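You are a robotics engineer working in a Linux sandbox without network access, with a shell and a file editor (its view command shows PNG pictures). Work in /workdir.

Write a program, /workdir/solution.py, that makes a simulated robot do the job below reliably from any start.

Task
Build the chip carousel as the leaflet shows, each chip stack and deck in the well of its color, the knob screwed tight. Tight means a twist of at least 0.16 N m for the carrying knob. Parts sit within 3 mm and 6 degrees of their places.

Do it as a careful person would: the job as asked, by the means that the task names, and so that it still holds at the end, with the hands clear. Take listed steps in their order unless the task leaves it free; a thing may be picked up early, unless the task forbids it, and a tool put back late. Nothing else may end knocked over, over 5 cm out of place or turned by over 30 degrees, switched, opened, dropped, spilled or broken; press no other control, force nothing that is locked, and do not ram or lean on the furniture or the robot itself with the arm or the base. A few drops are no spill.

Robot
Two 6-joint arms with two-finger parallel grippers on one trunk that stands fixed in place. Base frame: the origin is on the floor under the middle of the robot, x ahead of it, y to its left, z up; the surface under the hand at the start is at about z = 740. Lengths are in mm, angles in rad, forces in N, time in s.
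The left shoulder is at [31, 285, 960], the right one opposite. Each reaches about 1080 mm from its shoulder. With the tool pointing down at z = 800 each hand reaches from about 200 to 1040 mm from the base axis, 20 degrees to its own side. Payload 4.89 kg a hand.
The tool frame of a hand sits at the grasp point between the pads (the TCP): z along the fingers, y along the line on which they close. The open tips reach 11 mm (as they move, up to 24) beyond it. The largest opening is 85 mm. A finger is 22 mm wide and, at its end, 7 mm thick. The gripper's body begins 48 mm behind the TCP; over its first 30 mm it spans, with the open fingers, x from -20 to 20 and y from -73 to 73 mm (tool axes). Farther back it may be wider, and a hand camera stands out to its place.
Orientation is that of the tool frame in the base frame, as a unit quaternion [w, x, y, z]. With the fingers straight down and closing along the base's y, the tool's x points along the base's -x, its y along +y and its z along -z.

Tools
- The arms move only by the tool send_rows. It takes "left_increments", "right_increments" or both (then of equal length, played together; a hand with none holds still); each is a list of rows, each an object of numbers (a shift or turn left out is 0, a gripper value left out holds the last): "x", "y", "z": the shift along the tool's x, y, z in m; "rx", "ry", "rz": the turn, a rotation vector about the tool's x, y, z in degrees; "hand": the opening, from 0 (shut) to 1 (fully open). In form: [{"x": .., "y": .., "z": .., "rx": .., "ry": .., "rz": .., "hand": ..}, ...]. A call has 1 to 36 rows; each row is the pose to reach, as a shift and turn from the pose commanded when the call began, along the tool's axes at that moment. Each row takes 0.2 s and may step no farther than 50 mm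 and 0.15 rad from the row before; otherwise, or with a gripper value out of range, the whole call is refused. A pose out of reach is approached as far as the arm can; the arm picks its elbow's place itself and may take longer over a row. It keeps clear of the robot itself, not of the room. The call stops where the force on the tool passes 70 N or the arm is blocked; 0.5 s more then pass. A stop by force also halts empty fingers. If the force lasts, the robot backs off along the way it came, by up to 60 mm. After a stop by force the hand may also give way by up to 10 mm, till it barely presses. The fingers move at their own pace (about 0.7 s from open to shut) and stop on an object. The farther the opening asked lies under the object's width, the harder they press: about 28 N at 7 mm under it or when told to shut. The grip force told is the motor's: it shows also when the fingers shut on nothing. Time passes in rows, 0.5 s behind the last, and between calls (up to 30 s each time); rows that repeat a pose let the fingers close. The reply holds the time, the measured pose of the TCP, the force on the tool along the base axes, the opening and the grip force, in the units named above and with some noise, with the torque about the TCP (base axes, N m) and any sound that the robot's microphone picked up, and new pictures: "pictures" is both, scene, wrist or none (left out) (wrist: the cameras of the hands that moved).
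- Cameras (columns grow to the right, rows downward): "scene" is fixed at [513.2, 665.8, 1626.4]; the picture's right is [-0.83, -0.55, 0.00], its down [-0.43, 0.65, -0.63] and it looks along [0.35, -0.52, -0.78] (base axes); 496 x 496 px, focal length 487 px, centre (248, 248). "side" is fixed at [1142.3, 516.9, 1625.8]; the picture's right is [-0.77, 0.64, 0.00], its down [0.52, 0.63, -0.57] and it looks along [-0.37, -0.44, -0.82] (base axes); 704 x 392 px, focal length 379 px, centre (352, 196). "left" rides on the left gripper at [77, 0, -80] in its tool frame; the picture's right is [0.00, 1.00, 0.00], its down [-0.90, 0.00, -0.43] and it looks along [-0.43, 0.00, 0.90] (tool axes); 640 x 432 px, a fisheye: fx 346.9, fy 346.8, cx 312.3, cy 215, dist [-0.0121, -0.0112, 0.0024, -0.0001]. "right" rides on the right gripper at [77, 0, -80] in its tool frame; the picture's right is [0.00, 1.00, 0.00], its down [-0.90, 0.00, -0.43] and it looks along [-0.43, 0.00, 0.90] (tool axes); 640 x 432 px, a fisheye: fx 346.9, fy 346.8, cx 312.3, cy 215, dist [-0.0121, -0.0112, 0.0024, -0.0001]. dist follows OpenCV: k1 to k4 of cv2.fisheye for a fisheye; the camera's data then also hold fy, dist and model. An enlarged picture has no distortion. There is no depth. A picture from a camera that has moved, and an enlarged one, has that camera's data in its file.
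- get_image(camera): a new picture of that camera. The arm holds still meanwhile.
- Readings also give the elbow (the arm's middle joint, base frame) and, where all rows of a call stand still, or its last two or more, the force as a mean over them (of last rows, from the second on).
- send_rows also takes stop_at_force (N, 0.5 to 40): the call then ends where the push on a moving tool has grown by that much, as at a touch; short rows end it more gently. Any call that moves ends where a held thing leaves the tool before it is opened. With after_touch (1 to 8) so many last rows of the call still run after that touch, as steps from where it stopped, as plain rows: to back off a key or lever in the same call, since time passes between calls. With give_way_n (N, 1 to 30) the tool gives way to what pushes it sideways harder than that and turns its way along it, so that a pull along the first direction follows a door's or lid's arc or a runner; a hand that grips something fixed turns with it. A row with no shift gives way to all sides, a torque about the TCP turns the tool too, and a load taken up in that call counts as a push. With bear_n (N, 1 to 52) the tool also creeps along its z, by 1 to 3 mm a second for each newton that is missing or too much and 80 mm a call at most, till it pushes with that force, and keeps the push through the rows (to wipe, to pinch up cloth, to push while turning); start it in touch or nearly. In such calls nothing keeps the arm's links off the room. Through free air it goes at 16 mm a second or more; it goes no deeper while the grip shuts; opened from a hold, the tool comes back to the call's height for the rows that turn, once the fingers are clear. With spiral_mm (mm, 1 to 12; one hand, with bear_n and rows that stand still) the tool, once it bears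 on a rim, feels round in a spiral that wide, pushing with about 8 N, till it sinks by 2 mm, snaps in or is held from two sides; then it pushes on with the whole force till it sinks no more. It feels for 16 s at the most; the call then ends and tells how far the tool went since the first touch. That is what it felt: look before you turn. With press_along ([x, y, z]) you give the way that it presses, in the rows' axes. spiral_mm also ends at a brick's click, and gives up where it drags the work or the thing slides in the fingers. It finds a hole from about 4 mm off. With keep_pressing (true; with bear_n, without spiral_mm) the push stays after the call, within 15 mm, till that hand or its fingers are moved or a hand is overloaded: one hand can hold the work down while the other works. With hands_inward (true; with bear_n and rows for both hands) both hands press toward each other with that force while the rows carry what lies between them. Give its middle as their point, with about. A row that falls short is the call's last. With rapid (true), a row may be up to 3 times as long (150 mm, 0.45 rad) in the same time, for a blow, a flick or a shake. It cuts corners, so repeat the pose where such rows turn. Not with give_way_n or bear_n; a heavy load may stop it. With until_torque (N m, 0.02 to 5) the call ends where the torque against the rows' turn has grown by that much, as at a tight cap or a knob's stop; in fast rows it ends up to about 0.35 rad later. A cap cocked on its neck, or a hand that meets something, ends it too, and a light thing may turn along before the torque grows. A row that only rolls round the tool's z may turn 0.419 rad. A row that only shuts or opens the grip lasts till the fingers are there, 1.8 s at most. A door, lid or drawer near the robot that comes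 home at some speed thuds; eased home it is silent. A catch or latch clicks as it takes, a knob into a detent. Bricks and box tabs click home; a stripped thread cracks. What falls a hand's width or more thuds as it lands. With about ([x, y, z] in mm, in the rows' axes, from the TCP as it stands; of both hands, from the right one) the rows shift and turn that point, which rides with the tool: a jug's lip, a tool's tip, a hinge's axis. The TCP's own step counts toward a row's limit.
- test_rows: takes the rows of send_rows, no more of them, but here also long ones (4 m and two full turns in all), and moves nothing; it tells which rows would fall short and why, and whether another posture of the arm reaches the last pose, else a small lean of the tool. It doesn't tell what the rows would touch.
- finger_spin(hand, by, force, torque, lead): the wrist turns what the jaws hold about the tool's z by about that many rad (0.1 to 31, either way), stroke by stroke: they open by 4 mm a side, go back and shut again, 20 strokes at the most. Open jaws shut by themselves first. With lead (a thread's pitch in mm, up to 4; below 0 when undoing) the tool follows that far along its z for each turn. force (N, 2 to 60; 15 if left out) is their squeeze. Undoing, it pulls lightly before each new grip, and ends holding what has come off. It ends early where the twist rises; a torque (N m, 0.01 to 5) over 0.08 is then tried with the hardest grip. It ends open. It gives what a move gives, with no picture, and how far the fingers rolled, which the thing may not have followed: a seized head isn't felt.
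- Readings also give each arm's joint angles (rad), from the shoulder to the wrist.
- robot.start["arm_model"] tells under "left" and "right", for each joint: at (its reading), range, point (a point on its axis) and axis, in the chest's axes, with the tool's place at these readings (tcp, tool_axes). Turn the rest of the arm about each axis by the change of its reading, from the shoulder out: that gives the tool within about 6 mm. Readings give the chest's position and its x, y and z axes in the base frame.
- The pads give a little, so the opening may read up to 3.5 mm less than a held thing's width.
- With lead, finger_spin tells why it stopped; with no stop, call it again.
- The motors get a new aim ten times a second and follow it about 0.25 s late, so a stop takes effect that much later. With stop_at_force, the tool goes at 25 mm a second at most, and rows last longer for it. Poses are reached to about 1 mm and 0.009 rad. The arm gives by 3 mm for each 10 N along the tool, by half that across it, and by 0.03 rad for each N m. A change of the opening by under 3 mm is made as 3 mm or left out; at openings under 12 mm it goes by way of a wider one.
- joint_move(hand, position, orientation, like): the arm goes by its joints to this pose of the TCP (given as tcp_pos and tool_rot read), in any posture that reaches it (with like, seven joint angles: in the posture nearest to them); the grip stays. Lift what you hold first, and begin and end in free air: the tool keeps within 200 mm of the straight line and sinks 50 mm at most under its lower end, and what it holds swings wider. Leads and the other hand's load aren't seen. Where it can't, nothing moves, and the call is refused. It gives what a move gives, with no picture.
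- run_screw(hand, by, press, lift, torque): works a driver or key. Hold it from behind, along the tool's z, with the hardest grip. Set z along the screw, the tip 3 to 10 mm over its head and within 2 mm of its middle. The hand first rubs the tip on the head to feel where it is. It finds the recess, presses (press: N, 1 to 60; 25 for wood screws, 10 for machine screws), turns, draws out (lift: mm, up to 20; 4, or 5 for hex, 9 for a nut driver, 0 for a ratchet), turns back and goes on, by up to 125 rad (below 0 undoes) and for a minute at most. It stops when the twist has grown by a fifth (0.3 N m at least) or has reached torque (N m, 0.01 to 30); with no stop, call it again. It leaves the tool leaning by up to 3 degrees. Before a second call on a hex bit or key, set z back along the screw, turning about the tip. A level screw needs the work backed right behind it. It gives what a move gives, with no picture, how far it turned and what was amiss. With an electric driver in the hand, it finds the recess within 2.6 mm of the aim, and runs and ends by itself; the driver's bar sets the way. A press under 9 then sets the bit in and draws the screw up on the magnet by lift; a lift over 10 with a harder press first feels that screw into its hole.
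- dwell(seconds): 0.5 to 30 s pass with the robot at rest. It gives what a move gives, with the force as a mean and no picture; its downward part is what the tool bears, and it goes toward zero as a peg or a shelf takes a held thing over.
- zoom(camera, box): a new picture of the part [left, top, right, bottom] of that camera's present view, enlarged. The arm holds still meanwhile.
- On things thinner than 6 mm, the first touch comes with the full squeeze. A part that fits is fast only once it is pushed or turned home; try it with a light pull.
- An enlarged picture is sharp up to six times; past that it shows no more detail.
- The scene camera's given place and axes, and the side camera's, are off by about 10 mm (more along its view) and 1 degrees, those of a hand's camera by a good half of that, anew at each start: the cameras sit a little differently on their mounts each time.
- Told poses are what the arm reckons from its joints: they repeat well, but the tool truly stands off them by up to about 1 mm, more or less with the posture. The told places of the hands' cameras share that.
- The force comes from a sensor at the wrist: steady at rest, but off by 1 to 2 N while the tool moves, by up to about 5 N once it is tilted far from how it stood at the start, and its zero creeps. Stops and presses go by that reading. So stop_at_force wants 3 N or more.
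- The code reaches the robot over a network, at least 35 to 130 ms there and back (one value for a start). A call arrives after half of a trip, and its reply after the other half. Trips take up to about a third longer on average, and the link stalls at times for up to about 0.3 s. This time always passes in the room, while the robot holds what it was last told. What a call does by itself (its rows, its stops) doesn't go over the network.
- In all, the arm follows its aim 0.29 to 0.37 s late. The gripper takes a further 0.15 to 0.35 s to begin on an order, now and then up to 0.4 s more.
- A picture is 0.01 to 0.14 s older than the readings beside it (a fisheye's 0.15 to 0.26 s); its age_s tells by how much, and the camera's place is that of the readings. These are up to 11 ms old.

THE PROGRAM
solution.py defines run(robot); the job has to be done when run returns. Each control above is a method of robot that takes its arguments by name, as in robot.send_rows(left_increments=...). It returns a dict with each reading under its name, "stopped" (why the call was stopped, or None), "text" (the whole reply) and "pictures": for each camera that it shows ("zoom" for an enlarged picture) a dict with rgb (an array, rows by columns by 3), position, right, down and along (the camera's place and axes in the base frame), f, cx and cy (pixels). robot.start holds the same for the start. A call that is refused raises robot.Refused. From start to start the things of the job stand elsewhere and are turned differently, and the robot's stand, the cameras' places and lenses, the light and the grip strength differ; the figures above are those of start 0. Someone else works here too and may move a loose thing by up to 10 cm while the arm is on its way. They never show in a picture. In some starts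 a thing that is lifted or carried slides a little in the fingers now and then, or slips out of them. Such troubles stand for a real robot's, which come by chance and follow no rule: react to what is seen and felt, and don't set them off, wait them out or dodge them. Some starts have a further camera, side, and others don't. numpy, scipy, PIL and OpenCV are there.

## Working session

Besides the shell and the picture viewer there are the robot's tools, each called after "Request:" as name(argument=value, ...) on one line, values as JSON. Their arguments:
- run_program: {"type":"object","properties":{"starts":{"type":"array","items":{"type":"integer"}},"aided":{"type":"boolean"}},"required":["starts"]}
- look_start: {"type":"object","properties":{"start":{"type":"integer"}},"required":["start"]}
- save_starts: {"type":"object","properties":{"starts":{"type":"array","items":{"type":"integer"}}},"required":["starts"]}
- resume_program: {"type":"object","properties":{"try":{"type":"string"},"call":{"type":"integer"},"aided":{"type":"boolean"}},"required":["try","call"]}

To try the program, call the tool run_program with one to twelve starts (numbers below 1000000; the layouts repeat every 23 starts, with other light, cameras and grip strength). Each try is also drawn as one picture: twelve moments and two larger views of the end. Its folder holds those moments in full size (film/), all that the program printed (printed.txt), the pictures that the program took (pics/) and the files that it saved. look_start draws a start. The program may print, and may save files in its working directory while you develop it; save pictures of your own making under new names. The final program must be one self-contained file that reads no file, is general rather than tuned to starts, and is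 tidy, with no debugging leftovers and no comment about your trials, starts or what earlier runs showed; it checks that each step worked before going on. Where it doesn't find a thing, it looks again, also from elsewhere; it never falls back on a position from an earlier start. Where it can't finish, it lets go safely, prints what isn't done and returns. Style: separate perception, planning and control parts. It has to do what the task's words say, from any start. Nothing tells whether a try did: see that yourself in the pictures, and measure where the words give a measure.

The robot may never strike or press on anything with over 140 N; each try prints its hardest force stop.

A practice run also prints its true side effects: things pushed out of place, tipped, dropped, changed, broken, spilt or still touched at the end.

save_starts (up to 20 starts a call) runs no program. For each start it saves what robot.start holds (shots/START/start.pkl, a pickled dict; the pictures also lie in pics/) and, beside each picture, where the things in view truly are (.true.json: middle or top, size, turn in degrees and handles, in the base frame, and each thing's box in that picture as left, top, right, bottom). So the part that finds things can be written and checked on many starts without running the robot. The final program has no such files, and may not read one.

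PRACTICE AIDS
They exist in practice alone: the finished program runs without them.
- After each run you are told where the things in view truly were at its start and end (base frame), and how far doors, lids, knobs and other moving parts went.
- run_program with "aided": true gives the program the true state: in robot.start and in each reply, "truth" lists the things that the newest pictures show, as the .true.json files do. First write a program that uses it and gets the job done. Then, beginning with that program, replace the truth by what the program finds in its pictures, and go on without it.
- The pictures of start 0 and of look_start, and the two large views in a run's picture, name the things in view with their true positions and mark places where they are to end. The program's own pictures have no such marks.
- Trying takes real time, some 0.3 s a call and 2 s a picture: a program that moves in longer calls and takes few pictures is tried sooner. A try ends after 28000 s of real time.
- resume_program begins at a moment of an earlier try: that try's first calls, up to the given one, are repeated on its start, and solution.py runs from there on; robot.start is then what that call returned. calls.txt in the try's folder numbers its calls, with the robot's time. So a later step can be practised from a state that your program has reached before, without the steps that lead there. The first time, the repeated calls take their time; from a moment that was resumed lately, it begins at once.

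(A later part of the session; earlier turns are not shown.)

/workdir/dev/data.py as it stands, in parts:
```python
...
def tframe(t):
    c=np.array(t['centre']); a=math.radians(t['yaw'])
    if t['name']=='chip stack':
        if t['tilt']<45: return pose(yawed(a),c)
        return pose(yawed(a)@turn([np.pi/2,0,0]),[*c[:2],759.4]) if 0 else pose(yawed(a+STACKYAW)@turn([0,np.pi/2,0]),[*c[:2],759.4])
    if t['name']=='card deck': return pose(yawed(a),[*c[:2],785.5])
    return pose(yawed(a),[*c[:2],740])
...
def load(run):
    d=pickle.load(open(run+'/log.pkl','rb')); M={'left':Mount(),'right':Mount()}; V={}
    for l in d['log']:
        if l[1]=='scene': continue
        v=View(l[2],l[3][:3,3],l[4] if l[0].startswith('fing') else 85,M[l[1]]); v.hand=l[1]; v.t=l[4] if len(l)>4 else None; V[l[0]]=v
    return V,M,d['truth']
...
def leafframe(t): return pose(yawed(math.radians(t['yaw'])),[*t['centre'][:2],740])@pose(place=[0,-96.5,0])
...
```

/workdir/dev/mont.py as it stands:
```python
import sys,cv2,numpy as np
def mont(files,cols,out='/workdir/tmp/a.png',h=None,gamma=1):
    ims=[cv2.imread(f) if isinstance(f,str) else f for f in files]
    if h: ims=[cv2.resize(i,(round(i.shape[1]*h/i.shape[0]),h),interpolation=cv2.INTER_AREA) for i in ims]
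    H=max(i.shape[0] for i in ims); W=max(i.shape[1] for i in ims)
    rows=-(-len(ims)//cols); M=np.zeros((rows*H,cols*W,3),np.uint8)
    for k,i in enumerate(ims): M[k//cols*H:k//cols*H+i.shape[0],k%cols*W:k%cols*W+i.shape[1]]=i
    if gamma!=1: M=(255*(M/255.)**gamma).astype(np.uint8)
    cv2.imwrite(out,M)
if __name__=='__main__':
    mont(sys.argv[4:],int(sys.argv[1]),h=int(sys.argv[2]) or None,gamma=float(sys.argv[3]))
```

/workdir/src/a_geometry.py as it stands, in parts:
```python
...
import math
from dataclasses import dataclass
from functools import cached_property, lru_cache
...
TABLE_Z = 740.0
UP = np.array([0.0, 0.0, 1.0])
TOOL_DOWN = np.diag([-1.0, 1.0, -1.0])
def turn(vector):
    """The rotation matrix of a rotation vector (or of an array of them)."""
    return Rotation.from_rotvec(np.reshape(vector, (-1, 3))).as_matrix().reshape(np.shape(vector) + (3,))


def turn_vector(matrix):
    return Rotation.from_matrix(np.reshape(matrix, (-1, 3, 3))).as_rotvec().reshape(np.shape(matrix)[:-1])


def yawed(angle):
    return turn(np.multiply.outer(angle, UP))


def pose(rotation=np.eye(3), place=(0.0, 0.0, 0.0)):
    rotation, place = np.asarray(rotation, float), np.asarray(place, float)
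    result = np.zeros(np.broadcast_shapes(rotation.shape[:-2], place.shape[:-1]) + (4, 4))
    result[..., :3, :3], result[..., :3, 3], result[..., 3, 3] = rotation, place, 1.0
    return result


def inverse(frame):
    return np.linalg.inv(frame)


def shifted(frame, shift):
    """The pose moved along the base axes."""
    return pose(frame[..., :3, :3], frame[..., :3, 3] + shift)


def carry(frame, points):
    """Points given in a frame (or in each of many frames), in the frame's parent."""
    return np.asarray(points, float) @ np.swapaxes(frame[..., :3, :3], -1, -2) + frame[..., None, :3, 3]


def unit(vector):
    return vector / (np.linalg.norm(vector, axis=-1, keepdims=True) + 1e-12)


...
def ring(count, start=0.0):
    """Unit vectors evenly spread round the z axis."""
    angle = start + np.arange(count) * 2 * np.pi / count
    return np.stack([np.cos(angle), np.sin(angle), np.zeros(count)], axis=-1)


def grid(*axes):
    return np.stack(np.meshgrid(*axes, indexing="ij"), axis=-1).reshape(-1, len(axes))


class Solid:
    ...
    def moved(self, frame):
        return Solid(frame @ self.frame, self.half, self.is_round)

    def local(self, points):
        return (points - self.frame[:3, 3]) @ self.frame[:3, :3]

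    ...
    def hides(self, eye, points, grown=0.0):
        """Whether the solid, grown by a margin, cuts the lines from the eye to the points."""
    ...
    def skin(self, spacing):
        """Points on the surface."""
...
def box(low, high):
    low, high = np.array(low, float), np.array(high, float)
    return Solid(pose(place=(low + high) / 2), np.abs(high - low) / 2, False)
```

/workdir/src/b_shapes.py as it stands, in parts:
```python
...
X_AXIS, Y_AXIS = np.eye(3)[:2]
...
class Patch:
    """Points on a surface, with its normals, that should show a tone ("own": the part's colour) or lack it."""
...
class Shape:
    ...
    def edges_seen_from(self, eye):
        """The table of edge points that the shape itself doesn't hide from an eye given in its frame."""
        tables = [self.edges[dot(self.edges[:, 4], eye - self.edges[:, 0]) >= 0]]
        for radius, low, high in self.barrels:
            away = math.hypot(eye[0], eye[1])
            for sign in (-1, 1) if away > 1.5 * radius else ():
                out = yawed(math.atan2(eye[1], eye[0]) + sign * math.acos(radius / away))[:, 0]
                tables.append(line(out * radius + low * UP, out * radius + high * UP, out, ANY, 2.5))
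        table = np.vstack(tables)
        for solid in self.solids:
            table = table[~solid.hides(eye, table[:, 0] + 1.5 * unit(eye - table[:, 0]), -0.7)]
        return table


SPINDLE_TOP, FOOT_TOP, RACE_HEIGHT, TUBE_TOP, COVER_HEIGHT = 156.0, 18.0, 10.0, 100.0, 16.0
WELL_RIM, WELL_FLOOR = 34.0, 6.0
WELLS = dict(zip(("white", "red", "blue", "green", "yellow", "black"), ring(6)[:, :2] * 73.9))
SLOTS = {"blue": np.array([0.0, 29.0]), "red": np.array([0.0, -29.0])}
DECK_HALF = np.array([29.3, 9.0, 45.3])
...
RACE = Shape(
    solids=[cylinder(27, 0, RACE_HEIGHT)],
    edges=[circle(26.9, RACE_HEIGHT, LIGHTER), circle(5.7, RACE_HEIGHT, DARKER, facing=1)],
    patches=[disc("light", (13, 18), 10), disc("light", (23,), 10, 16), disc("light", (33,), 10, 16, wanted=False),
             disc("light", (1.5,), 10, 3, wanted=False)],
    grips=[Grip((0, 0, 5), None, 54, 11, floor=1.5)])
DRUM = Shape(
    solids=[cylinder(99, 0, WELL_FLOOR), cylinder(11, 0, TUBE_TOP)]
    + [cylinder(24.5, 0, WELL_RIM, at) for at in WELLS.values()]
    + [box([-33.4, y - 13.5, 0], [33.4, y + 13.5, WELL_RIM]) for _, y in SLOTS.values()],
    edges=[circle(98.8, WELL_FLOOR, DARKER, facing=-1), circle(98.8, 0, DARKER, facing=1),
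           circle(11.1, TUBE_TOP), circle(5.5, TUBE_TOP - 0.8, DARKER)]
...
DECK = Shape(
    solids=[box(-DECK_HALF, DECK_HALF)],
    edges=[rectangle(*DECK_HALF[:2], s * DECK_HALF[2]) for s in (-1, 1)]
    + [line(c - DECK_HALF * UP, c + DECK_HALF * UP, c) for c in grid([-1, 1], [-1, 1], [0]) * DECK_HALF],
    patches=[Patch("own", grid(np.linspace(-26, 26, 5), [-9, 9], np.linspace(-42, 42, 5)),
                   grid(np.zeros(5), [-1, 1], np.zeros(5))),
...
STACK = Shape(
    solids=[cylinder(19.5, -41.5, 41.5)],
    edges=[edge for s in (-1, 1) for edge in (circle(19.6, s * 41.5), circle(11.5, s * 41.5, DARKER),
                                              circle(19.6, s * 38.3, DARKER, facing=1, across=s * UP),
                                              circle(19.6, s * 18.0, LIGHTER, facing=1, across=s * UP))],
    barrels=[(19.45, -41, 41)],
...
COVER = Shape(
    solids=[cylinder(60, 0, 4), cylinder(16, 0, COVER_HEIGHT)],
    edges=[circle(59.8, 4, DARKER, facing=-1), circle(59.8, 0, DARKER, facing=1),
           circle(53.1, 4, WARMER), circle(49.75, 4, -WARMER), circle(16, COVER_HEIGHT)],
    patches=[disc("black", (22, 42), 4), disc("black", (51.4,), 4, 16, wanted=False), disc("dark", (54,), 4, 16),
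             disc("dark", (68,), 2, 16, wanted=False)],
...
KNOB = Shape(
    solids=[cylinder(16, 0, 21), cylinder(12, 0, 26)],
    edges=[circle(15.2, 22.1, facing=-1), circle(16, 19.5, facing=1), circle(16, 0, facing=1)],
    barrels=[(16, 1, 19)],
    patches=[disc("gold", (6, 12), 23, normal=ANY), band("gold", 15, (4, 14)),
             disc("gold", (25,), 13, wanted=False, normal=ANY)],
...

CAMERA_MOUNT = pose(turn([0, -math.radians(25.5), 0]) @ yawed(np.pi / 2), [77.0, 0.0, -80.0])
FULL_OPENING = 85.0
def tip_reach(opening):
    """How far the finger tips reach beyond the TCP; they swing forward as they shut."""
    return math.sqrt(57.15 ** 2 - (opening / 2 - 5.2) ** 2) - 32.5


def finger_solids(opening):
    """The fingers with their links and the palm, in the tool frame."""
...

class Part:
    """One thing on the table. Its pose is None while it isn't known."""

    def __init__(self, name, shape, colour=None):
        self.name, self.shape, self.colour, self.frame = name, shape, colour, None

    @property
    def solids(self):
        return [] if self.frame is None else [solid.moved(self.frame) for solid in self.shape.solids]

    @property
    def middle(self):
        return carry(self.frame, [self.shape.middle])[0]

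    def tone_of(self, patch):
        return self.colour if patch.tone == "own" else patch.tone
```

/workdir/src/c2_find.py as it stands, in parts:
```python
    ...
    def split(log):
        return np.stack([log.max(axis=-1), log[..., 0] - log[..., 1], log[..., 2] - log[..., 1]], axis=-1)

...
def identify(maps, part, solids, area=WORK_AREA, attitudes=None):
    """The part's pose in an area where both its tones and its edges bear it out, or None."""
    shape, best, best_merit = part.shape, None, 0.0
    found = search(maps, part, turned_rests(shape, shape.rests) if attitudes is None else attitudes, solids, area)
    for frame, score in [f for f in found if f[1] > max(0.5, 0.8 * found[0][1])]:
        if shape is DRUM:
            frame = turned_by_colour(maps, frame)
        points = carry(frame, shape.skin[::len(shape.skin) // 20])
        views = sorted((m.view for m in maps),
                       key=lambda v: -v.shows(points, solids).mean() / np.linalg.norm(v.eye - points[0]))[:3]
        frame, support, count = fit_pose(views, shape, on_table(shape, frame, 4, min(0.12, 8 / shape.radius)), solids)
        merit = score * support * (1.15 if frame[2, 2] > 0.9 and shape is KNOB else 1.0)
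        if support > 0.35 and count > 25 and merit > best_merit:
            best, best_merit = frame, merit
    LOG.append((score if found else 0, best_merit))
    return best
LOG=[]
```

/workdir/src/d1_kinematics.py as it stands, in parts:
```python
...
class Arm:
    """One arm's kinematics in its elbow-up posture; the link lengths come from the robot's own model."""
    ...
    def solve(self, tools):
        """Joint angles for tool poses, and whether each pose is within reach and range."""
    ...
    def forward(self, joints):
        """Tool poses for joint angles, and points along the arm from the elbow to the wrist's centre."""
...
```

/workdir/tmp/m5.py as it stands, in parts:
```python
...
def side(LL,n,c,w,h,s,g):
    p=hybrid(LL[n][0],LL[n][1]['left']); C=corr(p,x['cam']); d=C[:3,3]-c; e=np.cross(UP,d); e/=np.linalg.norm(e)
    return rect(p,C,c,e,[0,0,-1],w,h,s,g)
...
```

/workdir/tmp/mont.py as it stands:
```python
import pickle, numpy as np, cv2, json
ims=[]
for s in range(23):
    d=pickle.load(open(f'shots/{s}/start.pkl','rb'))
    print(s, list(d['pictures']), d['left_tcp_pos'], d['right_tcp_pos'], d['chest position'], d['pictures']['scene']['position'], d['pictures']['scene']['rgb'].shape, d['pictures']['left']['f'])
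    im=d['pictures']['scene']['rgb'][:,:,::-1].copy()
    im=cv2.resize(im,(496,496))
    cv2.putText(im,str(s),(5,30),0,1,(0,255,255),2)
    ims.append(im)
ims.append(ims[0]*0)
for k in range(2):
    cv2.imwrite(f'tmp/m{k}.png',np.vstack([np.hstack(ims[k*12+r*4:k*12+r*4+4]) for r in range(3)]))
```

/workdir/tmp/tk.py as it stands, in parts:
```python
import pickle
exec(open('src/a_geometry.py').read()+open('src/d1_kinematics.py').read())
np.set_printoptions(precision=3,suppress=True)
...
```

```bash
cd /workdir && python - <<'E'
s=open('src/c2_find.py').read()
s=s.replace("    LOG.append((score if found else 0, best_merit))\n","").replace("LOG=[]\n","")
s=s.replace("points[0]))[:3]","points[0]))[:2]").replace("support > 0.35 and count > 25","support > 0.25 and count > 20").replace("max(0.5, 0.8 * found","max(0.55, 0.8 * found")
open('src/c2_find.py','w').write(s)
s=open('src/a_geometry.py').read()
s=s.replace('''    def local(self, points):''','''    @cached_property
    def bounds(self):
        """The lowest and highest corner of an upright box round the solid."""
        reach = np.abs(self.frame[:3, :3]) @ self.half
        return self.frame[:3, 3] - reach, self.frame[:3, 3] + reach

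    def local(self, points):''')
open('src/a_geometry.py','w').write(s)
s=open('src/b_shapes.py').read()
s=s.replace('''CAMERA_MOUNT = pose(''','''
class Assembly(Shape):
    """The carousel as built so far: its members' shapes, each with its pose on the foot."""

    def __init__(self, members):
        self.members = members
        base, seat = max(members, key=lambda member: member[0] is DRUM)
        super().__init__([solid.moved(at) for shape, at in members for solid in shape.solids], [base.edges],
                         [Patch(p.tone, carry(seat, p.points), p.normals, p.wanted) for p in base.patches],
                         is_round=base.is_round, period=base.period)

    def edges_seen_from(self, eye):
        tables = []
        for shape, at in self.members:
            table = shape.edges_seen_from(carry(inverse(at), [eye])[0])
            table[:, [0, 1, 2, 4]] = table[:, [0, 1, 2, 4]] @ at[:3, :3].T
            table[:, 0] += at[:3, 3]
            tables.append(table)
        return self.unhidden(np.vstack(tables), eye)


CAMERA_MOUNT = pose(''')
s=s.replace('''        table = np.vstack(tables)
        for solid in self.solids:''','''        return self.unhidden(np.vstack(tables), eye)

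    def unhidden(self, table, eye):
        for solid in self.solids:''')
s=s.replace('''class Part:''','''@lru_cache(None)
def hand_points(opening):
    """Points on the hand's surface in the tool frame, each with a radius of allowance as its fourth value."""
    fingers = finger_solids(opening)
    body = [box([-58, -15, -125], [-32, 15, -82]), box([62, -12, -119], [97, 12, -84]), box([35, -12, -150], [75, 12, -110])]
    rows = [(0, 0, z, radius) for z, radius in ((-115, 44), (-140, 44), (-165, 44), (-190, 48), (-215, 50))]
    for solid in fingers + body:
        is_finger = solid.half[0] < 12 and solid in fingers
        points = solid.skin(8.0 if is_finger else 15.0)
        outside = np.min([other.distance(points) for other in fingers], axis=0) > -1
        rows += [(*point, 0.0 if is_finger else 2.0) for point in points[outside]]
    return np.array(rows)


class Part:''')
open('src/b_shapes.py','w').write(s)
E
cat > src/d2_plan.py <<'E'


AMPLE_ROOM = 30.0
TILTS = np.radians([0] + [s * t for t in (10, 20, 30, 35, 40, 45, 50, 55, 60, 65) for s in (-1, 1)])


def least_gap(points, radii, solids):
    """For each row of points with radii, the least distance from the solids, up to AMPLE_ROOM."""
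    gaps = np.full(len(points), AMPLE_ROOM)
    low, high = (points - radii[:, None]).min(axis=1), (points + radii[:, None]).max(axis=1)
    for solid in solids:
        rows = np.flatnonzero(((low < solid.bounds[1] + gaps[:, None]) & (high > solid.bounds[0] - gaps[:, None])).all(axis=1))
        row, column = np.nonzero(points[rows, :, 2] - radii < solid.bounds[1][2] + AMPLE_ROOM)
        np.minimum.at(gaps, rows[row], solid.distance(points[rows[row], column]) - radii[column])
    return gaps


def tilt_of(tools):
    return np.arccos(np.clip(-tools[..., 2, 2], -1, 1))


def strain(joints):
    """A cost that grows as a posture nears full stretch, a flat wrist or the end of the hand's roll."""
    return (4 * np.maximum(0.7 - joints[..., 2], 0) ** 2 + 0.3 * (joints[..., 4] - np.pi / 2) ** 2
            + 0.03 * joints[..., 5] ** 2 + 2 * np.maximum(np.abs(joints[..., 5]) - 2.5, 0) ** 2)


class Reach:
    """Where an arm can go among solids, with its fingers so far open and a load given as points in the tool frame."""

    LINK_RADII = np.array([65.0] * 5 + [60.0] * 4)

    def __init__(self, arm, solids, opening, load=np.zeros((0, 3))):
        self.arm, self.solids = arm, solids
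        self.body = np.vstack([hand_points(round(opening)), np.c_[load, np.zeros(len(load))]])

    def room(self, joints):
        """For each posture, the least distance from the solids and that from the table."""
        tools, links = self.arm.forward(joints)
        points = np.concatenate([carry(tools, self.body[:, :3]), links], axis=1)
        radii = np.r_[self.body[:, 3], self.LINK_RADII]
        return least_gap(points, radii, self.solids), (points[..., 2] - radii).min(axis=1) - TABLE_Z

    def room_above(self, tools, rise):
        """The least room from the solids on the way straight up from each pose; below 0 where that is barred."""
        room = np.full(len(tools), AMPLE_ROOM)
        for share in (0.0, 1.0, 0.5, 0.25, 0.75):
            joints, is_reached = self.arm.solve(shifted(tools, np.multiply.outer(share * rise, UP)))
            room[~is_reached] = -1
            rows = np.flatnonzero(room > 0)
            gaps, heights = self.room(joints[rows])
            room[rows] = np.where(heights > 0.5, np.minimum(room[rows], gaps), -1)
        return room

    def between(self, stops):
        """Postures on straight lines in joint space through the stops, in steps that one row may take."""
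        path = []
        for a, b in zip(stops, stops[1:]):
            tools = self.arm.forward(np.linspace(a, b, 21))[0]
            steps = inverse(tools[:-1]) @ tools[1:]
            size = max(np.linalg.norm(steps[:, :3, 3], axis=1).max() / 36,
                       np.linalg.norm(turn_vector(steps[:, :3, :3]), axis=1).max() / 0.12)
            path += list(np.linspace(a, b, int(20 * size) + 2)[1:])
        return np.array(path)

    def route(self, start, goal):
        """Tool poses that lead clear of everything from the start to the goal, by a low way if there is one."""
        ends, is_reached = self.arm.solve(np.array([start, goal]))
        if not is_reached[1]:
            return None
        wanted = min(20.0, np.min(self.room(ends)) - 1.0)
        lowest = min(start[2, 3], goal[2, 3])
        for pull, rise in itertools.product((0.0, 0.15, 0.4), (None, 25, 60, 100, 150, 210, 280, 350)):
            vias = np.array([start, goal])
            vias[:, 2, 3] = np.maximum(vias[:, 2, 3], lowest + (rise or 0))
            vias[:, :2, 3] += pull * (self.arm.base[:2] + [420, 0] - vias[:, :2, 3])
            joints, is_reached = self.arm.solve(vias)
            if rise is None or is_reached.all():
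                path = self.between([ends[0], *([] if rise is None else joints), ends[1]])
                halfway = (np.vstack([ends[:1], path[:-1]]) + path) / 2
                if np.min(self.room(np.vstack([path, halfway]))) >= wanted:
                    return self.arm.forward(path)[0]
        return None


def arm_solids(arm, tool):
    """Boxes round an arm that stands still."""
    links = arm.forward(arm.solve(tool)[0])[1]
    return [box(point - 75, point + 75) for point in links] + [box([-70, -80, -200], [100, 80, 25]).moved(tool)]


def camera_poses(target, distances, leans, headings):
    """Tool poses whose camera looks at the target; lean is the angle of its line of sight from straight down."""
    distance, lean, heading = grid(distances, leans, headings).T
    pitch = math.acos(CAMERA_MOUNT[2, 2]) - 0.12 - lean
    tools = pose(yawed(heading) @ turn(np.outer(pitch, Y_AXIS)) @ TOOL_DOWN)
    sight = (yawed(heading) @ turn(np.outer(-lean, Y_AXIS)))[:, :, 2]
    return shifted(tools, target + distance[:, None] * sight - tools[:, :3, :3] @ CAMERA_MOUNT[:3, 3]), distance, lean


def share_in_sight(tool, points, solids):
    """The share of the points that a hand's camera would show."""
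    camera = tool @ CAMERA_MOUNT
    local = carry(inverse(camera), points)
    is_seen = (np.abs(np.arctan2(local[:, :2], local[:, 2:])) < [0.8, 0.55]).all(axis=1)
    for solid in solids:
        is_seen &= ~solid.hides(camera[:3, 3], points)
    return is_seen.mean()


def viewpoint(reach, now, tools, costs, points, blockers, riding, avoid=()):
    """Of the tool poses, a clear one near the present that shows the points well; riding solids move with the tool.
    Returns it with its cost, or None."""
    joints, is_reached = reach.arm.solve(tools)
    costs = costs + strain(joints) + 0.25 * np.linalg.norm(joints - reach.arm.solve(now)[0], axis=1)
    for tool in avoid:
        costs += 2.0 * (np.linalg.norm(tools[:, :3, 3] - tool[:3, 3], axis=1) < 170)
    rows = np.flatnonzero(is_reached)
    rows = rows[np.minimum(*reach.room(joints[rows])) > 22]
    best = None
    for row in rows[np.argsort(costs[rows])]:
        if best and costs[row] > best[1]:
            break
        hidden = 1 - share_in_sight(tools[row], points, blockers + [s.moved(tools[row]) for s in riding])
        if hidden < 0.8 and (not best or costs[row] + 4 * hidden < best[1]):
            best = tools[row], costs[row] + 4 * hidden
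    return best


def orbit(reach, target):
    """Clear tool poses that look at a point from sides as different as the arm allows."""
    tools, _, _ = camera_poses(target, [330.0], [0.25, 0.55, 0.8], np.arange(-np.pi, np.pi, 0.3))
    joints, is_reached = reach.arm.solve(tools)
    is_fit = is_reached & (strain(joints) < 1.0) & (np.minimum(*reach.room(joints)) > 25) & (tools[:, 2, 3] > TABLE_Z + 185)
    tools, joints = tools[is_fit], joints[is_fit]
    if len(tools) < 20:
        return []
    chosen = [int(joints[:, 5].argmin())]
    while len(chosen) < 6:
        unlike = np.linalg.norm((tools[:, None, :3, :3] - tools[chosen, :3, :3]) * [1, 1, 2], axis=(2, 3)).min(axis=1)
        chosen.append(int(unlike.argmax()))
    return list(tools[sorted(chosen, key=lambda i: joints[i, 5])])


def grasps(shape, frame):
    """Tool poses that hold a resting part with the closing axis level; with each, its grip and a cost."""
    tools, grips, costs = [], [], []
    for rank, grip in enumerate(shape.grips):
        if grip.axis is None and abs(frame[2, 2]) > 0.95:
            axes = ring(24)
        else:
            axis = unit(np.cross(UP, frame[:3, 2])) if grip.axis is None else frame[:3, :3] @ grip.axis
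            axes = np.outer([-1, 1], axis)[:2 * (abs(axis[2]) < 0.5)]
        point = carry(frame, [grip.point])[0]
        overhang = np.linalg.norm((point - carry(frame, [shape.middle])[0])[:2])
        for axis in axes:
            down = unit(axis * axis[2] - UP)
            rotations = turn(np.outer(TILTS, axis)) @ np.stack([np.cross(axis, down), axis, down], axis=1)
            held = pose(rotations, point + rotations[:, :, 2] * (grip.depth - tip_reach(grip.width)))
            corners = carry(held, grid([-11, 11], [0], [tip_reach(grip.width)]))[..., 2].min(axis=1)
            floor = frame[2, 3] + grip.floor if frame[2, 2] > 0.95 else -np.inf
            tools += list(shifted(held, np.outer(np.maximum(max(floor, TABLE_Z + 1.5) - corners, 0), UP)))
            grips += [grip] * len(TILTS)
            costs += [0.05 * rank + overhang / 40] * len(TILTS)
    return np.array(tools), grips, np.array(costs)


def top_of(shape, frames):
    return carry(frames, shape.skin[::3])[..., 2].max(axis=-1)


def bottom_of(shape, frames):
    return carry(frames, shape.skin[::3])[..., 2].min(axis=-1)


@dataclass
class Transfer:
    """One arm takes a part at the tool pose pick and sets it to the pose end; the rises are those of the
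    straight ways down to both."""
    side: str
    grip: Grip
    pick: np.ndarray
    end: np.ndarray
    pick_rise: float
    end_rise: float
    cost: float
    is_final: bool = False


def open_for(grip):
    """The opening in which the fingers pass by a part."""
    return min(grip.width + 16.0, FULL_OPENING)


def transfers(arm, shape, frame, ends, solids, entry, most_tilt, end_costs=0.0):
    """Ways in which an arm can move a part to one of the end poses, the best first, one for each end. On its way
    down to an end, the part's bottom starts above the height entry."""
    picks, grips, costs = grasps(shape, frame)
    joints, is_reached = arm.solve(picks)
    widths = np.array([open_for(grip) for grip in grips])
    rises = np.maximum(top_of(shape, frame) + 55 - picks[:, 2, 3], 50)
    ends_rises = entry + 25 - bottom_of(shape, ends)
    holds = inverse(frame) @ picks

    def room_cost(tools, rise, rows, among):
        room = np.zeros(len(tools))
        for width in np.unique(widths[rows]):
            alike = widths[rows] == width
            room[alike] = Reach(arm, among, width).room_above(tools[alike], rise[alike])
        return np.where(room > 0.8, (np.maximum(14 - room, 0) / 10) ** 2, np.inf)

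    places = ends[None] @ holds[:, None]
    rows = np.flatnonzero(is_reached & (tilt_of(places) < most_tilt + 0.01).any(axis=1))
    own = [solid.moved(frame) for solid in shape.solids]
    rows = rows[np.array([least_gap(carry(picks[i:i + 1], hand_points(round(widths[i]))[:, :3]),
                                    np.zeros(len(hand_points(round(widths[i])))), own)[0] > 0.5 for i in rows], bool)]
    costs = costs[rows] + tilt_of(picks[rows]) ** 2 + strain(joints[rows]) + room_cost(picks[rows], rises[rows], rows, solids)
    rows, costs = rows[costs < np.inf], costs[costs < np.inf]
    places = places[rows]
    joints, is_reached = arm.solve(places)
    totals = costs[:, None] + tilt_of(places) ** 2 + strain(joints) + end_costs
    totals[~is_reached | (tilt_of(places) > most_tilt + 0.01)] = np.inf
    row, end = np.unravel_index(np.argsort(totals, axis=None)[:np.isfinite(totals).sum()], totals.shape)
    firsts = np.sort(np.unique(np.round(places[row, end][:, :3].reshape(-1, 12) * 4), axis=0, return_index=True)[1])
    found = {}
    for start in range(0, min(len(firsts), 2400), 200):
        r, e = row[firsts[start:start + 200]], end[firsts[start:start + 200]]
        if found and totals[r[0], e[0]] > min(t.cost for t in found.values()):
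            break
        for i, j, cost in zip(rows[r], e, totals[r, e] + room_cost(places[r, e], ends_rises[e], rows[r], solids)):
            if cost < (found[j].cost if j in found else np.inf):
                found[j] = Transfer(arm.side, grips[i], picks[i], ends[j], rises[i], ends_rises[j], cost)
    return sorted(found.values(), key=lambda transfer: transfer.cost)


def free_spots(outline, solids, radius, near):
    """Well spread spots inside an outline on the table with room for a part, each with a cost."""
    spots = grid(*(np.arange(low, high, 15.0) for low, high in zip(outline.min(axis=0), outline.max(axis=0))), [TABLE_Z + 3])
    spots = spots[[cv2.pointPolygonTest(outline, (float(x), float(y)), False) > 0 for x, y, _ in spots]]
    room = np.min([solid.distance(spots) for solid in solids], axis=0) - radius
    costs = np.where(room > 15, (np.maximum(90 - room, 0) / 60) ** 2 + np.linalg.norm(spots[:, :2] - near[:2], axis=1) / 800, np.inf)
    chosen = []
    while len(chosen) < 14 and costs.min() < np.inf:
        chosen.append((spots[costs.argmin()] - 3 * UP, costs.min()))
        costs[np.linalg.norm(spots - chosen[-1][0], axis=1) < 70] = np.inf
    return chosen


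@dataclass
class Seat:
    """Where a part belongs on the carousel: its pose there, the turns about its axis that do as well, the height at
    which it meets the first guide on its way down, and how far the hand may lean as it sets it in."""
    frame: np.ndarray
    turns: int
    entry: float
    most_tilt: float

    def ends(self, carousel):
        return carousel @ self.frame @ pose(yawed(np.arange(self.turns) * 2 * np.pi / self.turns))


def seat_of(part):
    drum = FOOT_TOP + RACE_HEIGHT
    if part.shape is STACK:
        return Seat(pose(place=[*WELLS[part.colour], drum + WELL_FLOOR + 41.5]), 24, drum + WELL_RIM, 0.55)
    if part.shape is DECK:
        return Seat(pose(place=[*SLOTS[part.colour], drum + WELL_FLOOR + DECK_HALF[2]]), 2, drum + WELL_RIM, 0.4)
    height, most_tilt = {RACE: (FOOT_TOP, 1.15), DRUM: (drum, 0.4), COVER: (drum + TUBE_TOP, 0.8),
                         KNOB: (drum + TUBE_TOP + COVER_HEIGHT, 0.0)}[part.shape]
    return Seat(pose(place=height * UP), 24, SPINDLE_TOP, most_tilt)


class Planner:
    """Finds the next transfer on a part's way to its seat: straight there, or by way of the table."""

    def __init__(self, arms, outline, side_costs):
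        self.arms, self.outline, self.side_costs = arms, outline, side_costs

    def best(self, shape, frame, ends, solids, entry, most_tilt, end_costs=0.0):
        options = []
        for arm in self.arms:
            if np.linalg.norm(frame[:2, 3] - arm.base[:2]) < 1150:
                options += transfers(arm, shape, frame, ends, solids, entry, most_tilt, end_costs + self.side_costs[arm.side])
        return sorted(options, key=lambda transfer: transfer.cost)

    def to_seat(self, part, frame, carousel, solids):
        seat = seat_of(part)
        options = self.best(part.shape, frame, seat.ends(carousel), solids, TABLE_Z + SPINDLE_TOP, seat.most_tilt)
        return replace(options[0], is_final=True) if options else None

    def to_table(self, shape, frame, rests, solids, near):
        """Transfers to free spots, the best for each of a few spots."""
        radius = np.linalg.norm((carry(rests, shape.skin) - carry(rests, [shape.middle]))[..., :2], axis=-1).max()
        spots = free_spots(self.outline, solids, radius, near)
        if not spots:
            return []
        attitudes = (pose(yawed(np.arange(24) * np.pi / 12))[:, None] @ rests).reshape(-1, 4, 4)
        ends = np.concatenate([shifted(attitudes, spot) for spot, _ in spots])
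        costs = np.repeat([cost for _, cost in spots], len(attitudes))
        options = self.best(shape, frame, ends, solids, TABLE_Z + 10, TILTS.max(), costs)
        return list({tuple(t.end[:2, 3].round(-1)): t for t in options[::-1]}.values())

    def next_transfer(self, part, frame, carousel, solids, most_stops=2):
        """The first transfer of the cheapest way with the fewest stops on the table, or None."""
        for stops in range(most_stops + 1):
            if not stops:
                ways = [self.to_seat(part, frame, carousel, solids)]
            else:
                rests = part.shape.rests[:1 if stops == 1 else 2]
                options = self.to_table(part.shape, frame, rests, solids, (frame + carousel)[:3, 3] / 2)
                ways = []
                for first in sorted(options, key=lambda transfer: transfer.cost)[:4]:
                    if ways and first.cost + 0.5 > min(way.cost for way in ways):
                        break
                    then = self.next_transfer(part, first.end, carousel, solids, stops - 1)
                    ways += [replace(first, cost=first.cost + then.cost)] if then else []
            if any(ways):
                return min(ways, key=lambda way: way.cost)
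        return None
E
sed -i 's/^from dataclasses import dataclass$/from dataclasses import dataclass, replace/' src/a_geometry.py
cat > tmp/t11.py <<'E'
exec(open('/workdir/dev/data.py').read())
import json
def layout(n):
    st=pickle.load(open(f'/workdir/shots/{n}/start.pkl','rb')); T={}
    for f in glob.glob(f'/workdir/shots/{n}/**/*.true.json',recursive=True):
        j=json.load(open(f)); j=j if isinstance(j,list) else j.get('things',j)
        for t in j: T[t['name'],tuple(t['centre'])]=t
    return st,list(T.values())
if __name__=='__main__':
    print(len(hand_points(55)))
    for n in range(23):
        st,T=layout(n); print(n,len(T),[t['centre'][:2] for t in T if t['name'] in('leaflet','carousel foot')],end=' | ')
E
python tmp/t11.py
```

```text
557
0 13 [[805.0, 100.0]] | 1 13 [[705.0, 50.0]] | 2 14 [[505.0, -47.0], [957.0, 55.0]] | 3 13 [[738.0, 206.0]] | 4 13 [[755.0, 200.0]] | 5 13 [[755.0, 150.0]] | 6 13 [[705.0, 150.0]] | 7 13 [[805.0, 50.0]] | 8 13 [[805.0, 150.0]] | 9 13 [[653.0, 127.0]] | 10 13 [[736.0, 211.0]] | 11 13 [[806.0, 158.0]] | 12 14 [[705.0, 200.0], [1040.0, 179.0]] | 13 13 [[763.0, 14.0]] | 14 13 [[742.0, 204.0]] | 15 13 [[790.0, 116.0]] | 16 13 [[633.0, 247.0]] | 17 13 [[805.0, 250.0]] | 18 13 [[749.0, 203.0]] | 19 13 [[737.0, 259.0]] | 20 13 [[805.0, 200.0]] | 21 13 [[755.0, 100.0]] | 22 13 [[630.0, 77.0]] | 
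```

```bash
cd /workdir && cat > tmp/t12.py <<'E'
__name__='x'; exec(open('/workdir/tmp/t11.py').read())
LF={int(r[-2:])%23:[t for t in pickle.load(open(r+'/log.pkl','rb'))['truth'] if t['name']=='leaflet'] for r in RUNS}
rng=np.random.default_rng(0)
for n in map(int,sys.argv[1:]):
    st,T=layout(n); t0=time.time(); arms=[Arm(h,st) for h in('left','right')]
    cols=['white','red','blue','green','yellow','black']; dc=['red','blue']; P=[]
    for t in T:
        if t['name']=='leaflet': continue
        sh=SH[t['name']]; p=Part(t['name'].split()[1][:4],sh,cols.pop() if sh is STACK else dc.pop() if sh is DECK else None); p.frame=tframe(t)
        if sh is STACK and rng.random()<.5: p.frame=p.frame@pose(OVERTURNED)
        P.append(p)
    foot=[p for p in P if p.shape is FOOT][0]; P.remove(foot)
    lt=[t for t in T if t['name']=='leaflet'] or LF.get(n) or [dict(yaw=-90,centre=[max(foot.frame[0,3]+335,max(p.frame[0,3] for p in P if abs(p.frame[1,3]-foot.frame[1,3])<250)+135),foot.frame[1,3]])]
    leaf=Part('l',LEAFLET); leaf.frame=leafframe(lt[0])
    outline=cv2.convexHull(np.float32([p.frame[:2,3] for p in P+[foot]]))[:,0]
    pl=Planner(arms,outline,{'left':0,'right':.5}); members=[(FOOT,pose())]; car=foot; out=[]; worst=0
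    for p in sorted(P,key=lambda p:[RACE,DRUM,DECK,STACK,COVER,KNOB].index(p.shape)):
        s=p.name+':'
        for k in range(4):
            solids=[x for q in P+[car,leaf] if q is not p for x in q.solids]; t1=time.time()
            tr=pl.next_transfer(p,p.frame,car.frame,solids); worst=max(worst,time.time()-t1)
            if tr is None: s+='FAIL'+str(p.frame[:2,3]); break
            arm=arms[tr.side=='right']; hold=inverse(tr.pick)@p.frame; place=tr.end@inverse(hold)
            rt=Reach(arm,solids,tr.grip.width,carry(hold,p.shape.skin[::3])).route(shifted(tr.pick,tr.pick_rise*UP),shifted(place,tr.end_rise*UP))
            s+=f'{tr.side[0].upper()}{np.degrees(tilt_of(tr.pick)):.0f}/{np.degrees(tilt_of(place)):.0f}'+('' if rt is not None else 'NOROUTE')+('>' if not tr.is_final else f'({tr.cost:.1f})')
            p.frame=tr.end
            if tr.is_final: break
        P.remove(p)
        if p.shape is DRUM and tr: car.frame=shifted(p.frame,-28*UP)
        members.append((p.shape,seat_of(p).frame)); car.shape=Assembly(members); out.append(s)
    print(n,f'{time.time()-t0:.0f}s/{worst:.0f}',' '.join(out),flush=True)
E
(python tmp/t12.py $(seq 0 2 22) > tmp/o1.txt 2>&1 &) ; OMP_NUM_THREADS=1 timeout 550 python tmp/t12.py $(seq 1 2 21); cat tmp/o1.txt
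```

```text
1 10s/2 race:L40/40(1.7) drum:L20/20(1.1) deck:L10/10(0.2) deck:L10/10(0.3) stac:L65/25(2.4) stac:L60/30(2.6) stac:FAIL[ 840. -277.] stac:FAIL[ 870. -117.] stac:L35/55>L0/0(0.0) stac:R45/45>L10/10(0.1) cove:L0/0(0.1) knob:L0/0(0.4)
3 16s/3 race:L40/40(1.7) drum:L20/20(1.1) deck:L10/10(0.1) deck:L10/10(0.1) stac:R60/30(2.6) stac:R30/60>L0/0(0.1) stac:R40/50>L0/0(0.0) stac:L60/30(4.4) stac:L0/0>L45/45>L0/0(0.0) stac:L30/60>L10/10(0.2) cove:L0/0(0.0) knob:L0/0(0.4)
5 4s/1 race:L40/40(1.7) drum:L20/20(1.1) deck:R10/10(0.6) deck:L10/10(0.1) stac:R65/25(3.6) stac:FAIL[944.  28.] stac:R60/30(2.8) stac:L60/30(2.2) stac:L60/30(2.0) stac:L60/30(2.2) cove:L0/0(0.0) knob:L10/10NOROUTE>L0/0(0.2)
7 11s/2 race:L40/40(1.7) drum:L20/20(1.1) deck:L10/10(0.1) deck:R0/0>L0/0(0.6) stac:R65/25(3.5) stac:R40/50>L10/10(0.2) stac:FAIL[961. -73.] stac:R60/30(2.7) stac:R30/60>L0/0(0.1) stac:L50/40>L0/0(0.3) cove:L20/20(0.3) knob:R0/0(0.9)
9 13s/4 race:L40/40(1.8) drum:L20/20(1.1) deck:L10/10(0.5) deck:L10/10(0.3) stac:L60/30(3.5) stac:FAIL[969. -69.] stac:R60/30(3.6) stac:L10/10>L45/45>L0/0(0.1) stac:R0/0>R35/55>L0/0(0.0) stac:R65/25(4.1) cove:L0/0(0.1) knob:L0/0(0.2)
11 14s/3 race:L40/40(1.7) drum:L20/20(1.1) deck:L10/10(0.1) deck:L10/10(0.1) stac:R10/10>L30/60>L0/0(0.0) stac:R60/30(2.7) stac:R60/30(2.6) stac:L10/10>R40/50>L0/0(0.0) stac:L60/30(2.1) stac:L65/25(2.5) cove:L10/10(0.1) knob:L20/20>L0/0(0.2)
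13 5s/2 race:L40/40(1.7) drum:L20/20(1.1) deck:L10/10(0.1) deck:R10/10(0.6) stac:R60/30(2.7) stac:R60/30(3.9) stac:L30/60>L0/0(0.0) stac:FAIL[ 911. -150.] stac:R60/30(2.3) stac:L60/30(2.2) cove:L0/0(0.0) knob:L0/0(0.2)
15 12s/3 race:L40/40(1.7) drum:L20/20(1.1) deck:R30/30>L10/10(0.1) deck:L10/10(0.1) stac:L40/50>L0/0(0.0) stac:FAIL[811. -46.] stac:R65/25(4.1) stac:R50/50>L65/25(3.3) stac:R60/30(2.5) stac:L20/20>L45/45>L10/10(0.1) cove:L10/10(0.1) knob:L20/20>L0/0(0.2)
17 16s/2 race:L40/40(1.7) drum:L20/20(1.1) deck:R50/50>L10/10(0.2) deck:L10/10(0.1) stac:L40/50>L0/0(0.1) stac:R40/40>L40/50>L0/0(0.0) stac:L35/55>L0/0(0.0) stac:R60/30(2.7) stac:L30/60>L0/0(0.0) stac:L60/30(2.0) cove:L10/10(0.1) knob:R10/10>L0/0(0.2)
19 13s/2 race:L40/40(1.7) drum:L20/20(1.1) deck:L20/20(1.3) deck:L10/10(0.1) stac:R60/30(3.4) stac:L40/50>L0/0(0.0) stac:FAIL[906. 285.] stac:L45/45>L0/0(0.0) stac:L30/60>L0/0(0.0) stac:R60/30(2.7) cove:L0/0(0.0) knob:L0/0(0.2)
21 18s/3 race:L40/40(1.7) drum:L20/20(1.1) deck:L20/20(1.6) deck:L10/10(0.1) stac:L40/50>L0/0(0.0) stac:R60/30(2.8) stac:L30/60>L0/0(0.1) stac:R65/25(3.7) stac:L30/60>L0/0(0.0) stac:L20/20>R45/45>L10/10(0.2) cove:L0/0(0.0) knob:L10/10>L0/0(0.2)
0 13s/2 race:L40/40(1.7) drum:L20/20(1.1) deck:L20/20(0.4) deck:R0/0>L10/10(0.6) stac:L30/60>L0/0(0.0) stac:L40/50>L10/10(0.1) stac:L65/25(3.8) stac:L60/30(2.2) stac:L60/30(2.4) stac:R0/0>R30/60>L10/10(0.1) cove:L0/0(0.1) knob:L30/30>L0/0(0.2)
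2 29s/3 race:L40/40(1.7) drum:L20/20(1.1) deck:L10/10(0.1) deck:R10/10(0.6) stac:L40/50>L0/0(0.0) stac:L40/50>L0/0(0.0) stac:R40/50>L0/0(0.1) stac:R60/30(3.5) stac:L30/60>L0/0(0.0) stac:R30/60>L10/10(0.1) cove:L0/0(0.1) knob:L0/0(0.2)
4 9s/2 race:L40/40(1.8) drum:L20/20(1.1) deck:L10/10(0.1) deck:L20/20(0.7) stac:L30/60>L0/0(0.0) stac:L60/30(2.4) stac:L10/10>L45/45>L0/0(0.0) stac:FAIL[803.  45.] stac:L60/30(1.9) stac:L60/30(2.8) cove:L0/0(0.0) knob:L0/0(0.2)
6 6s/2 race:L40/40(1.7) drum:L20/20(1.1) deck:L10/10(0.2) deck:L10/10(0.4) stac:R60/30(2.6) stac:FAIL[836. -73.] stac:L30/60>L0/0(0.0) stac:FAIL[841. 188.] stac:R60/30(2.7) stac:L60/30(2.2) cove:L0/0(0.0) knob:L0/0(0.3)
8 8s/1 race:L40/40(1.7) drum:L20/20(1.1) deck:L20/20(0.4) deck:L30/30>L10/10(0.1) stac:L45/45>L10/10(0.2) stac:L45/45>L0/0(0.0) stac:R60/30(2.8) stac:FAIL[1011.   72.] stac:R60/30(2.7) stac:L45/45>L10/10(0.1) cove:L10/10(0.1) knob:L0/0(0.2)
10 10s/2 race:L40/40(1.7) drum:L20/20(1.1) deck:L10/10(0.2) deck:L10/10(0.1) stac:L30/60>L0/0(0.0) stac:R30/60>L0/0(0.1) stac:L60/30(2.4) stac:L65/25(3.3) stac:L35/55>L0/0(0.1) stac:FAIL[ 947. -119.] cove:L0/0(0.0) knob:L0/0(0.2)
12 14s/2 race:L40/40(1.7) drum:L20/20(1.1) deck:L10/10(0.1) deck:L20/20(0.6) stac:L30/60>L0/0(0.0) stac:R50/40>L0/0(0.0) stac:L40/50>L0/0(0.0) stac:FAIL[850.  49.] stac:L60/30(3.1) stac:L30/60>L10/10(0.1) cove:L0/0(0.0) knob:L0/0(0.2)
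14 21s/7 race:L40/40(1.7) drum:L20/20(1.1) deck:L10/10(0.3) deck:L10/10(0.1) stac:L60/30(2.2) stac:L35/55>L10/10(0.2) stac:L60/30(2.3) stac:R20/20>L40/50>L0/0(0.0) stac:R60/30(4.3) stac:R30/60>L10/10(0.1) cove:L0/0(0.0) knob:L0/0(1.2)
16 4s/1 race:L40/40(1.7) drum:L20/20(1.1) deck:L10/10(0.2) deck:L10/10(0.1) stac:L60/30(3.5) stac:R60/30(2.3) stac:L60/30(3.5) stac:FAIL[869. 223.] stac:L60/30(2.6) stac:FAIL[685.  79.] cove:L0/0(0.0) knob:L0/0(0.2)
18 14s/5 race:L40/40(1.7) drum:L20/20(1.1) deck:L10/10(0.1) deck:L0/0(1.1) stac:L60/30(2.5) stac:FAIL[956. -12.] stac:R35/55>L0/0(0.1) stac:R45/45>L45/45>L0/0(0.0) stac:R65/25(4.0) stac:FAIL[882. 188.] cove:L0/0(0.0) knob:L0/0(0.3)
```

```bash
cd /workdir && python - <<'E'
s=open('src/d2_plan.py').read()
s=s.replace("def room_cost(tools, rise, rows, among):","def room_cost(tools, rise, rows, wanted):").replace("Reach(arm, among, width)","Reach(arm, solids, width)")
s=s.replace("(np.maximum(14 - room, 0) / 10) ** 2","(1.2 * np.maximum(1 - room / wanted, 0)) ** 2")
s=s.replace("room_cost(picks[rows], rises[rows], rows, solids)","room_cost(picks[rows], rises[rows], rows, 14)").replace("ends_rises[e], rows[r], solids)","ends_rises[e], rows[r], 5 if entry > TABLE_Z + 100 else 14)")
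s=s.replace("drum + WELL_RIM, 0.55)","drum + WELL_RIM, 0.36)")
s=s.replace("len(attitudes))\n        options","len(attitudes)) + 0.8 * ends[:, 0, 2]\n        options")
open('src/d2_plan.py','w').write(s)
E
cat > tmp/t13.py <<'E'
__name__='x'; exec(open('/workdir/tmp/t11.py').read())
st,T=layout(1); arm=Arm('left',st); F=pose(place=[700,200,740])
sol=[s.moved(F) for s in FOOT.solids]
g,gr,c=grasps(DRUM,shifted(F,28*UP)); print(Reach(arm,sol,38).room_above(g[:21],np.full(21,150.)))
H=hand_points(38); W=carry(g[0],H[:,:3]); d=sol[3].distance(W)-H[:,3]; print(H[d.argmin()],d.min())
E
python tmp/t13.py; (python tmp/t12.py $(seq 0 2 22) > tmp/o1.txt 2>&1 &) ; OMP_NUM_THREADS=1 timeout 550 python tmp/t12.py $(seq 1 2 21) | grep FAIL; sleep 20; grep FAIL tmp/o1.txt
```

```text
[ 3.1   1.99  1.99  5.    5.    5.74  5.74  7.68  7.68 10.45 10.45 13.37 13.37 14.   14.   14.01 14.01 14.   14.   14.01 14.01]
[ -6.    -5.   -33.04   2.  ] 3.1040594333182066
1 11s/1 race:L40/40(1.0) drum:L0/0(0.2) deck:L0/0(0.1) deck:L10/10(0.3) stac:L40/50>L0/0(0.0) stac:L45/45>L0/0(0.0) stac:FAIL[ 840. -277.] stac:FAIL[ 870. -117.] stac:L35/55>L0/0(0.0) stac:R45/45>L0/0(0.0) cove:L0/0(0.0) knob:L0/0(0.2)
5 15s/2 race:L40/40(1.0) drum:L0/0(0.2) deck:R10/10(0.6) deck:L0/0(0.0) stac:R40/50>L0/0(0.0) stac:FAIL[944.  28.] stac:L45/45>L0/0(0.0) stac:L40/50>L0/0(0.0) stac:L40/50>L0/0(0.0) stac:L40/50>L0/0(0.0) cove:L0/0(0.0) knob:L10/10NOROUTE>L0/0(0.0)
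7 11s/1 race:L40/40(1.0) drum:L0/0(0.2) deck:L0/0(0.0) deck:R0/0>L0/0(0.0) stac:R40/50>L10/10(0.1) stac:R40/50>L10/10(0.1) stac:FAIL[961. -73.] stac:L45/45>L0/0(0.0) stac:R30/60>L0/0(0.0) stac:L50/40>L0/0(0.0) cove:L20/20(0.2) knob:R0/0(0.7)
9 22s/5 race:L40/40(1.1) drum:L0/0(0.2) deck:L10/10(0.5) deck:L10/10(0.3) stac:L35/55>L0/0(0.0) stac:FAIL[969. -69.] stac:L40/50>L0/0(0.0) stac:L10/10>L45/45>L0/0(0.0) stac:R0/0>L30/60>L0/0(0.0) stac:R40/50>L0/0(0.0) cove:L0/0(0.0) knob:L0/0(0.0)
13 11s/1 race:L40/40(1.0) drum:L0/0(0.2) deck:L0/0(0.0) deck:R0/0(0.6) stac:R40/50>R0/0(0.5) stac:R45/45>L0/0(0.0) stac:L30/60>L0/0(0.0) stac:FAIL[ 911. -150.] stac:L40/50>L0/0(0.0) stac:L40/50>L0/0(0.0) cove:L0/0(0.0) knob:L0/0(0.0)
15 18s/5 race:L40/40(1.0) drum:L0/0(0.2) deck:R30/30>L0/0(0.0) deck:L0/0(0.1) stac:L40/50>L0/0(0.0) stac:FAIL[811. -46.] stac:R40/50>L10/10(0.2) stac:R45/45NOROUTE>L40/50>L0/0(0.0) stac:R45/45>L0/0(0.0) stac:L20/20>L45/45>L0/0(0.0) cove:L10/10(0.1) knob:L20/20>L0/0(0.0)
19 14s/2 race:L40/40(1.0) drum:L0/0(0.2) deck:L20/20(1.3) deck:L10/10(0.1) stac:L35/55>L0/0(0.0) stac:L40/50>L0/0(0.0) stac:FAIL[906. 285.] stac:L45/45>L0/0(0.0) stac:L30/60>L0/0(0.0) stac:L30/60>L0/0(0.0) cove:L0/0(0.0) knob:L0/0(0.0)
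4 17s/5 race:L40/40(1.1) drum:L0/0(0.2) deck:L0/0(0.0) deck:L20/20(0.7) stac:L30/60>L0/0(0.0) stac:L40/50>L0/0(0.0) stac:L10/10>L45/45>L0/0(0.0) stac:FAIL[803.  45.] stac:L45/45>L0/0(0.0) stac:L40/50>L0/0(0.0) cove:L0/0(0.0) knob:L0/0(0.0)
6 10s/2 race:L40/40(1.0) drum:L0/0(0.2) deck:L0/0(0.0) deck:L0/0(0.3) stac:L45/45>L0/0(0.0) stac:FAIL[836. -73.] stac:L35/55>L0/0(0.0) stac:FAIL[841. 188.] stac:L45/45>L0/0(0.0) stac:L40/50>L0/0(0.0) cove:L0/0(0.0) knob:L0/0(0.1)
8 10s/1 race:L40/40(1.0) drum:L0/0(0.2) deck:L20/20(0.4) deck:L30/30>L20/20(0.6) stac:L45/45>L10/10(0.1) stac:L45/45>L0/0(0.0) stac:L40/50>L0/0(0.0) stac:FAIL[1011.   72.] stac:L45/45>L0/0(0.0) stac:L45/45>L0/0(0.0) cove:L10/10(0.1) knob:L0/0(0.0)
10 12s/1 race:L40/40(1.0) drum:L0/0(0.2) deck:L0/0(0.1) deck:L0/0(0.0) stac:L30/60>L0/0(0.0) stac:R30/60>L0/0(0.0) stac:L45/45>L0/0(0.0) stac:L40/50>L0/0(0.0) stac:L35/55>L0/0(0.0) stac:FAIL[ 947. -119.] cove:L0/0(0.0) knob:L0/0(0.0)
12 14s/2 race:L40/40(1.0) drum:L0/0(0.2) deck:L0/0(0.0) deck:L20/20(0.6) stac:L30/60>L0/0(0.0) stac:R50/40>L0/0(0.0) stac:L40/50>L0/0(0.0) stac:FAIL[850.  49.] stac:L40/50>L0/0(0.0) stac:L30/60>L0/0(0.0) cove:L0/0(0.0) knob:L0/0(0.0)
16 14s/2 race:L40/40(1.0) drum:L0/0(0.2) deck:L0/0(0.0) deck:L0/0(0.0) stac:L40/50>L0/0(0.0) stac:R45/45>L0/0(0.0) stac:L40/50>L0/0(0.0) stac:FAIL[869. 223.] stac:L40/50>L0/0(0.0) stac:FAIL[685.  79.] cove:L0/0(0.0) knob:L0/0(0.0)
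18 17s/6 race:L40/40(1.0) drum:L0/0(0.2) deck:L0/0(0.1) deck:L0/0(0.4) stac:L40/50>L0/0(0.0) stac:FAIL[956. -12.] stac:R35/55>L0/0(0.0) stac:R45/45>L45/45>L0/0(0.0) stac:R40/50>L0/0(0.0) stac:FAIL[882. 188.] cove:L0/0(0.0) knob:L0/0(0.1)
```

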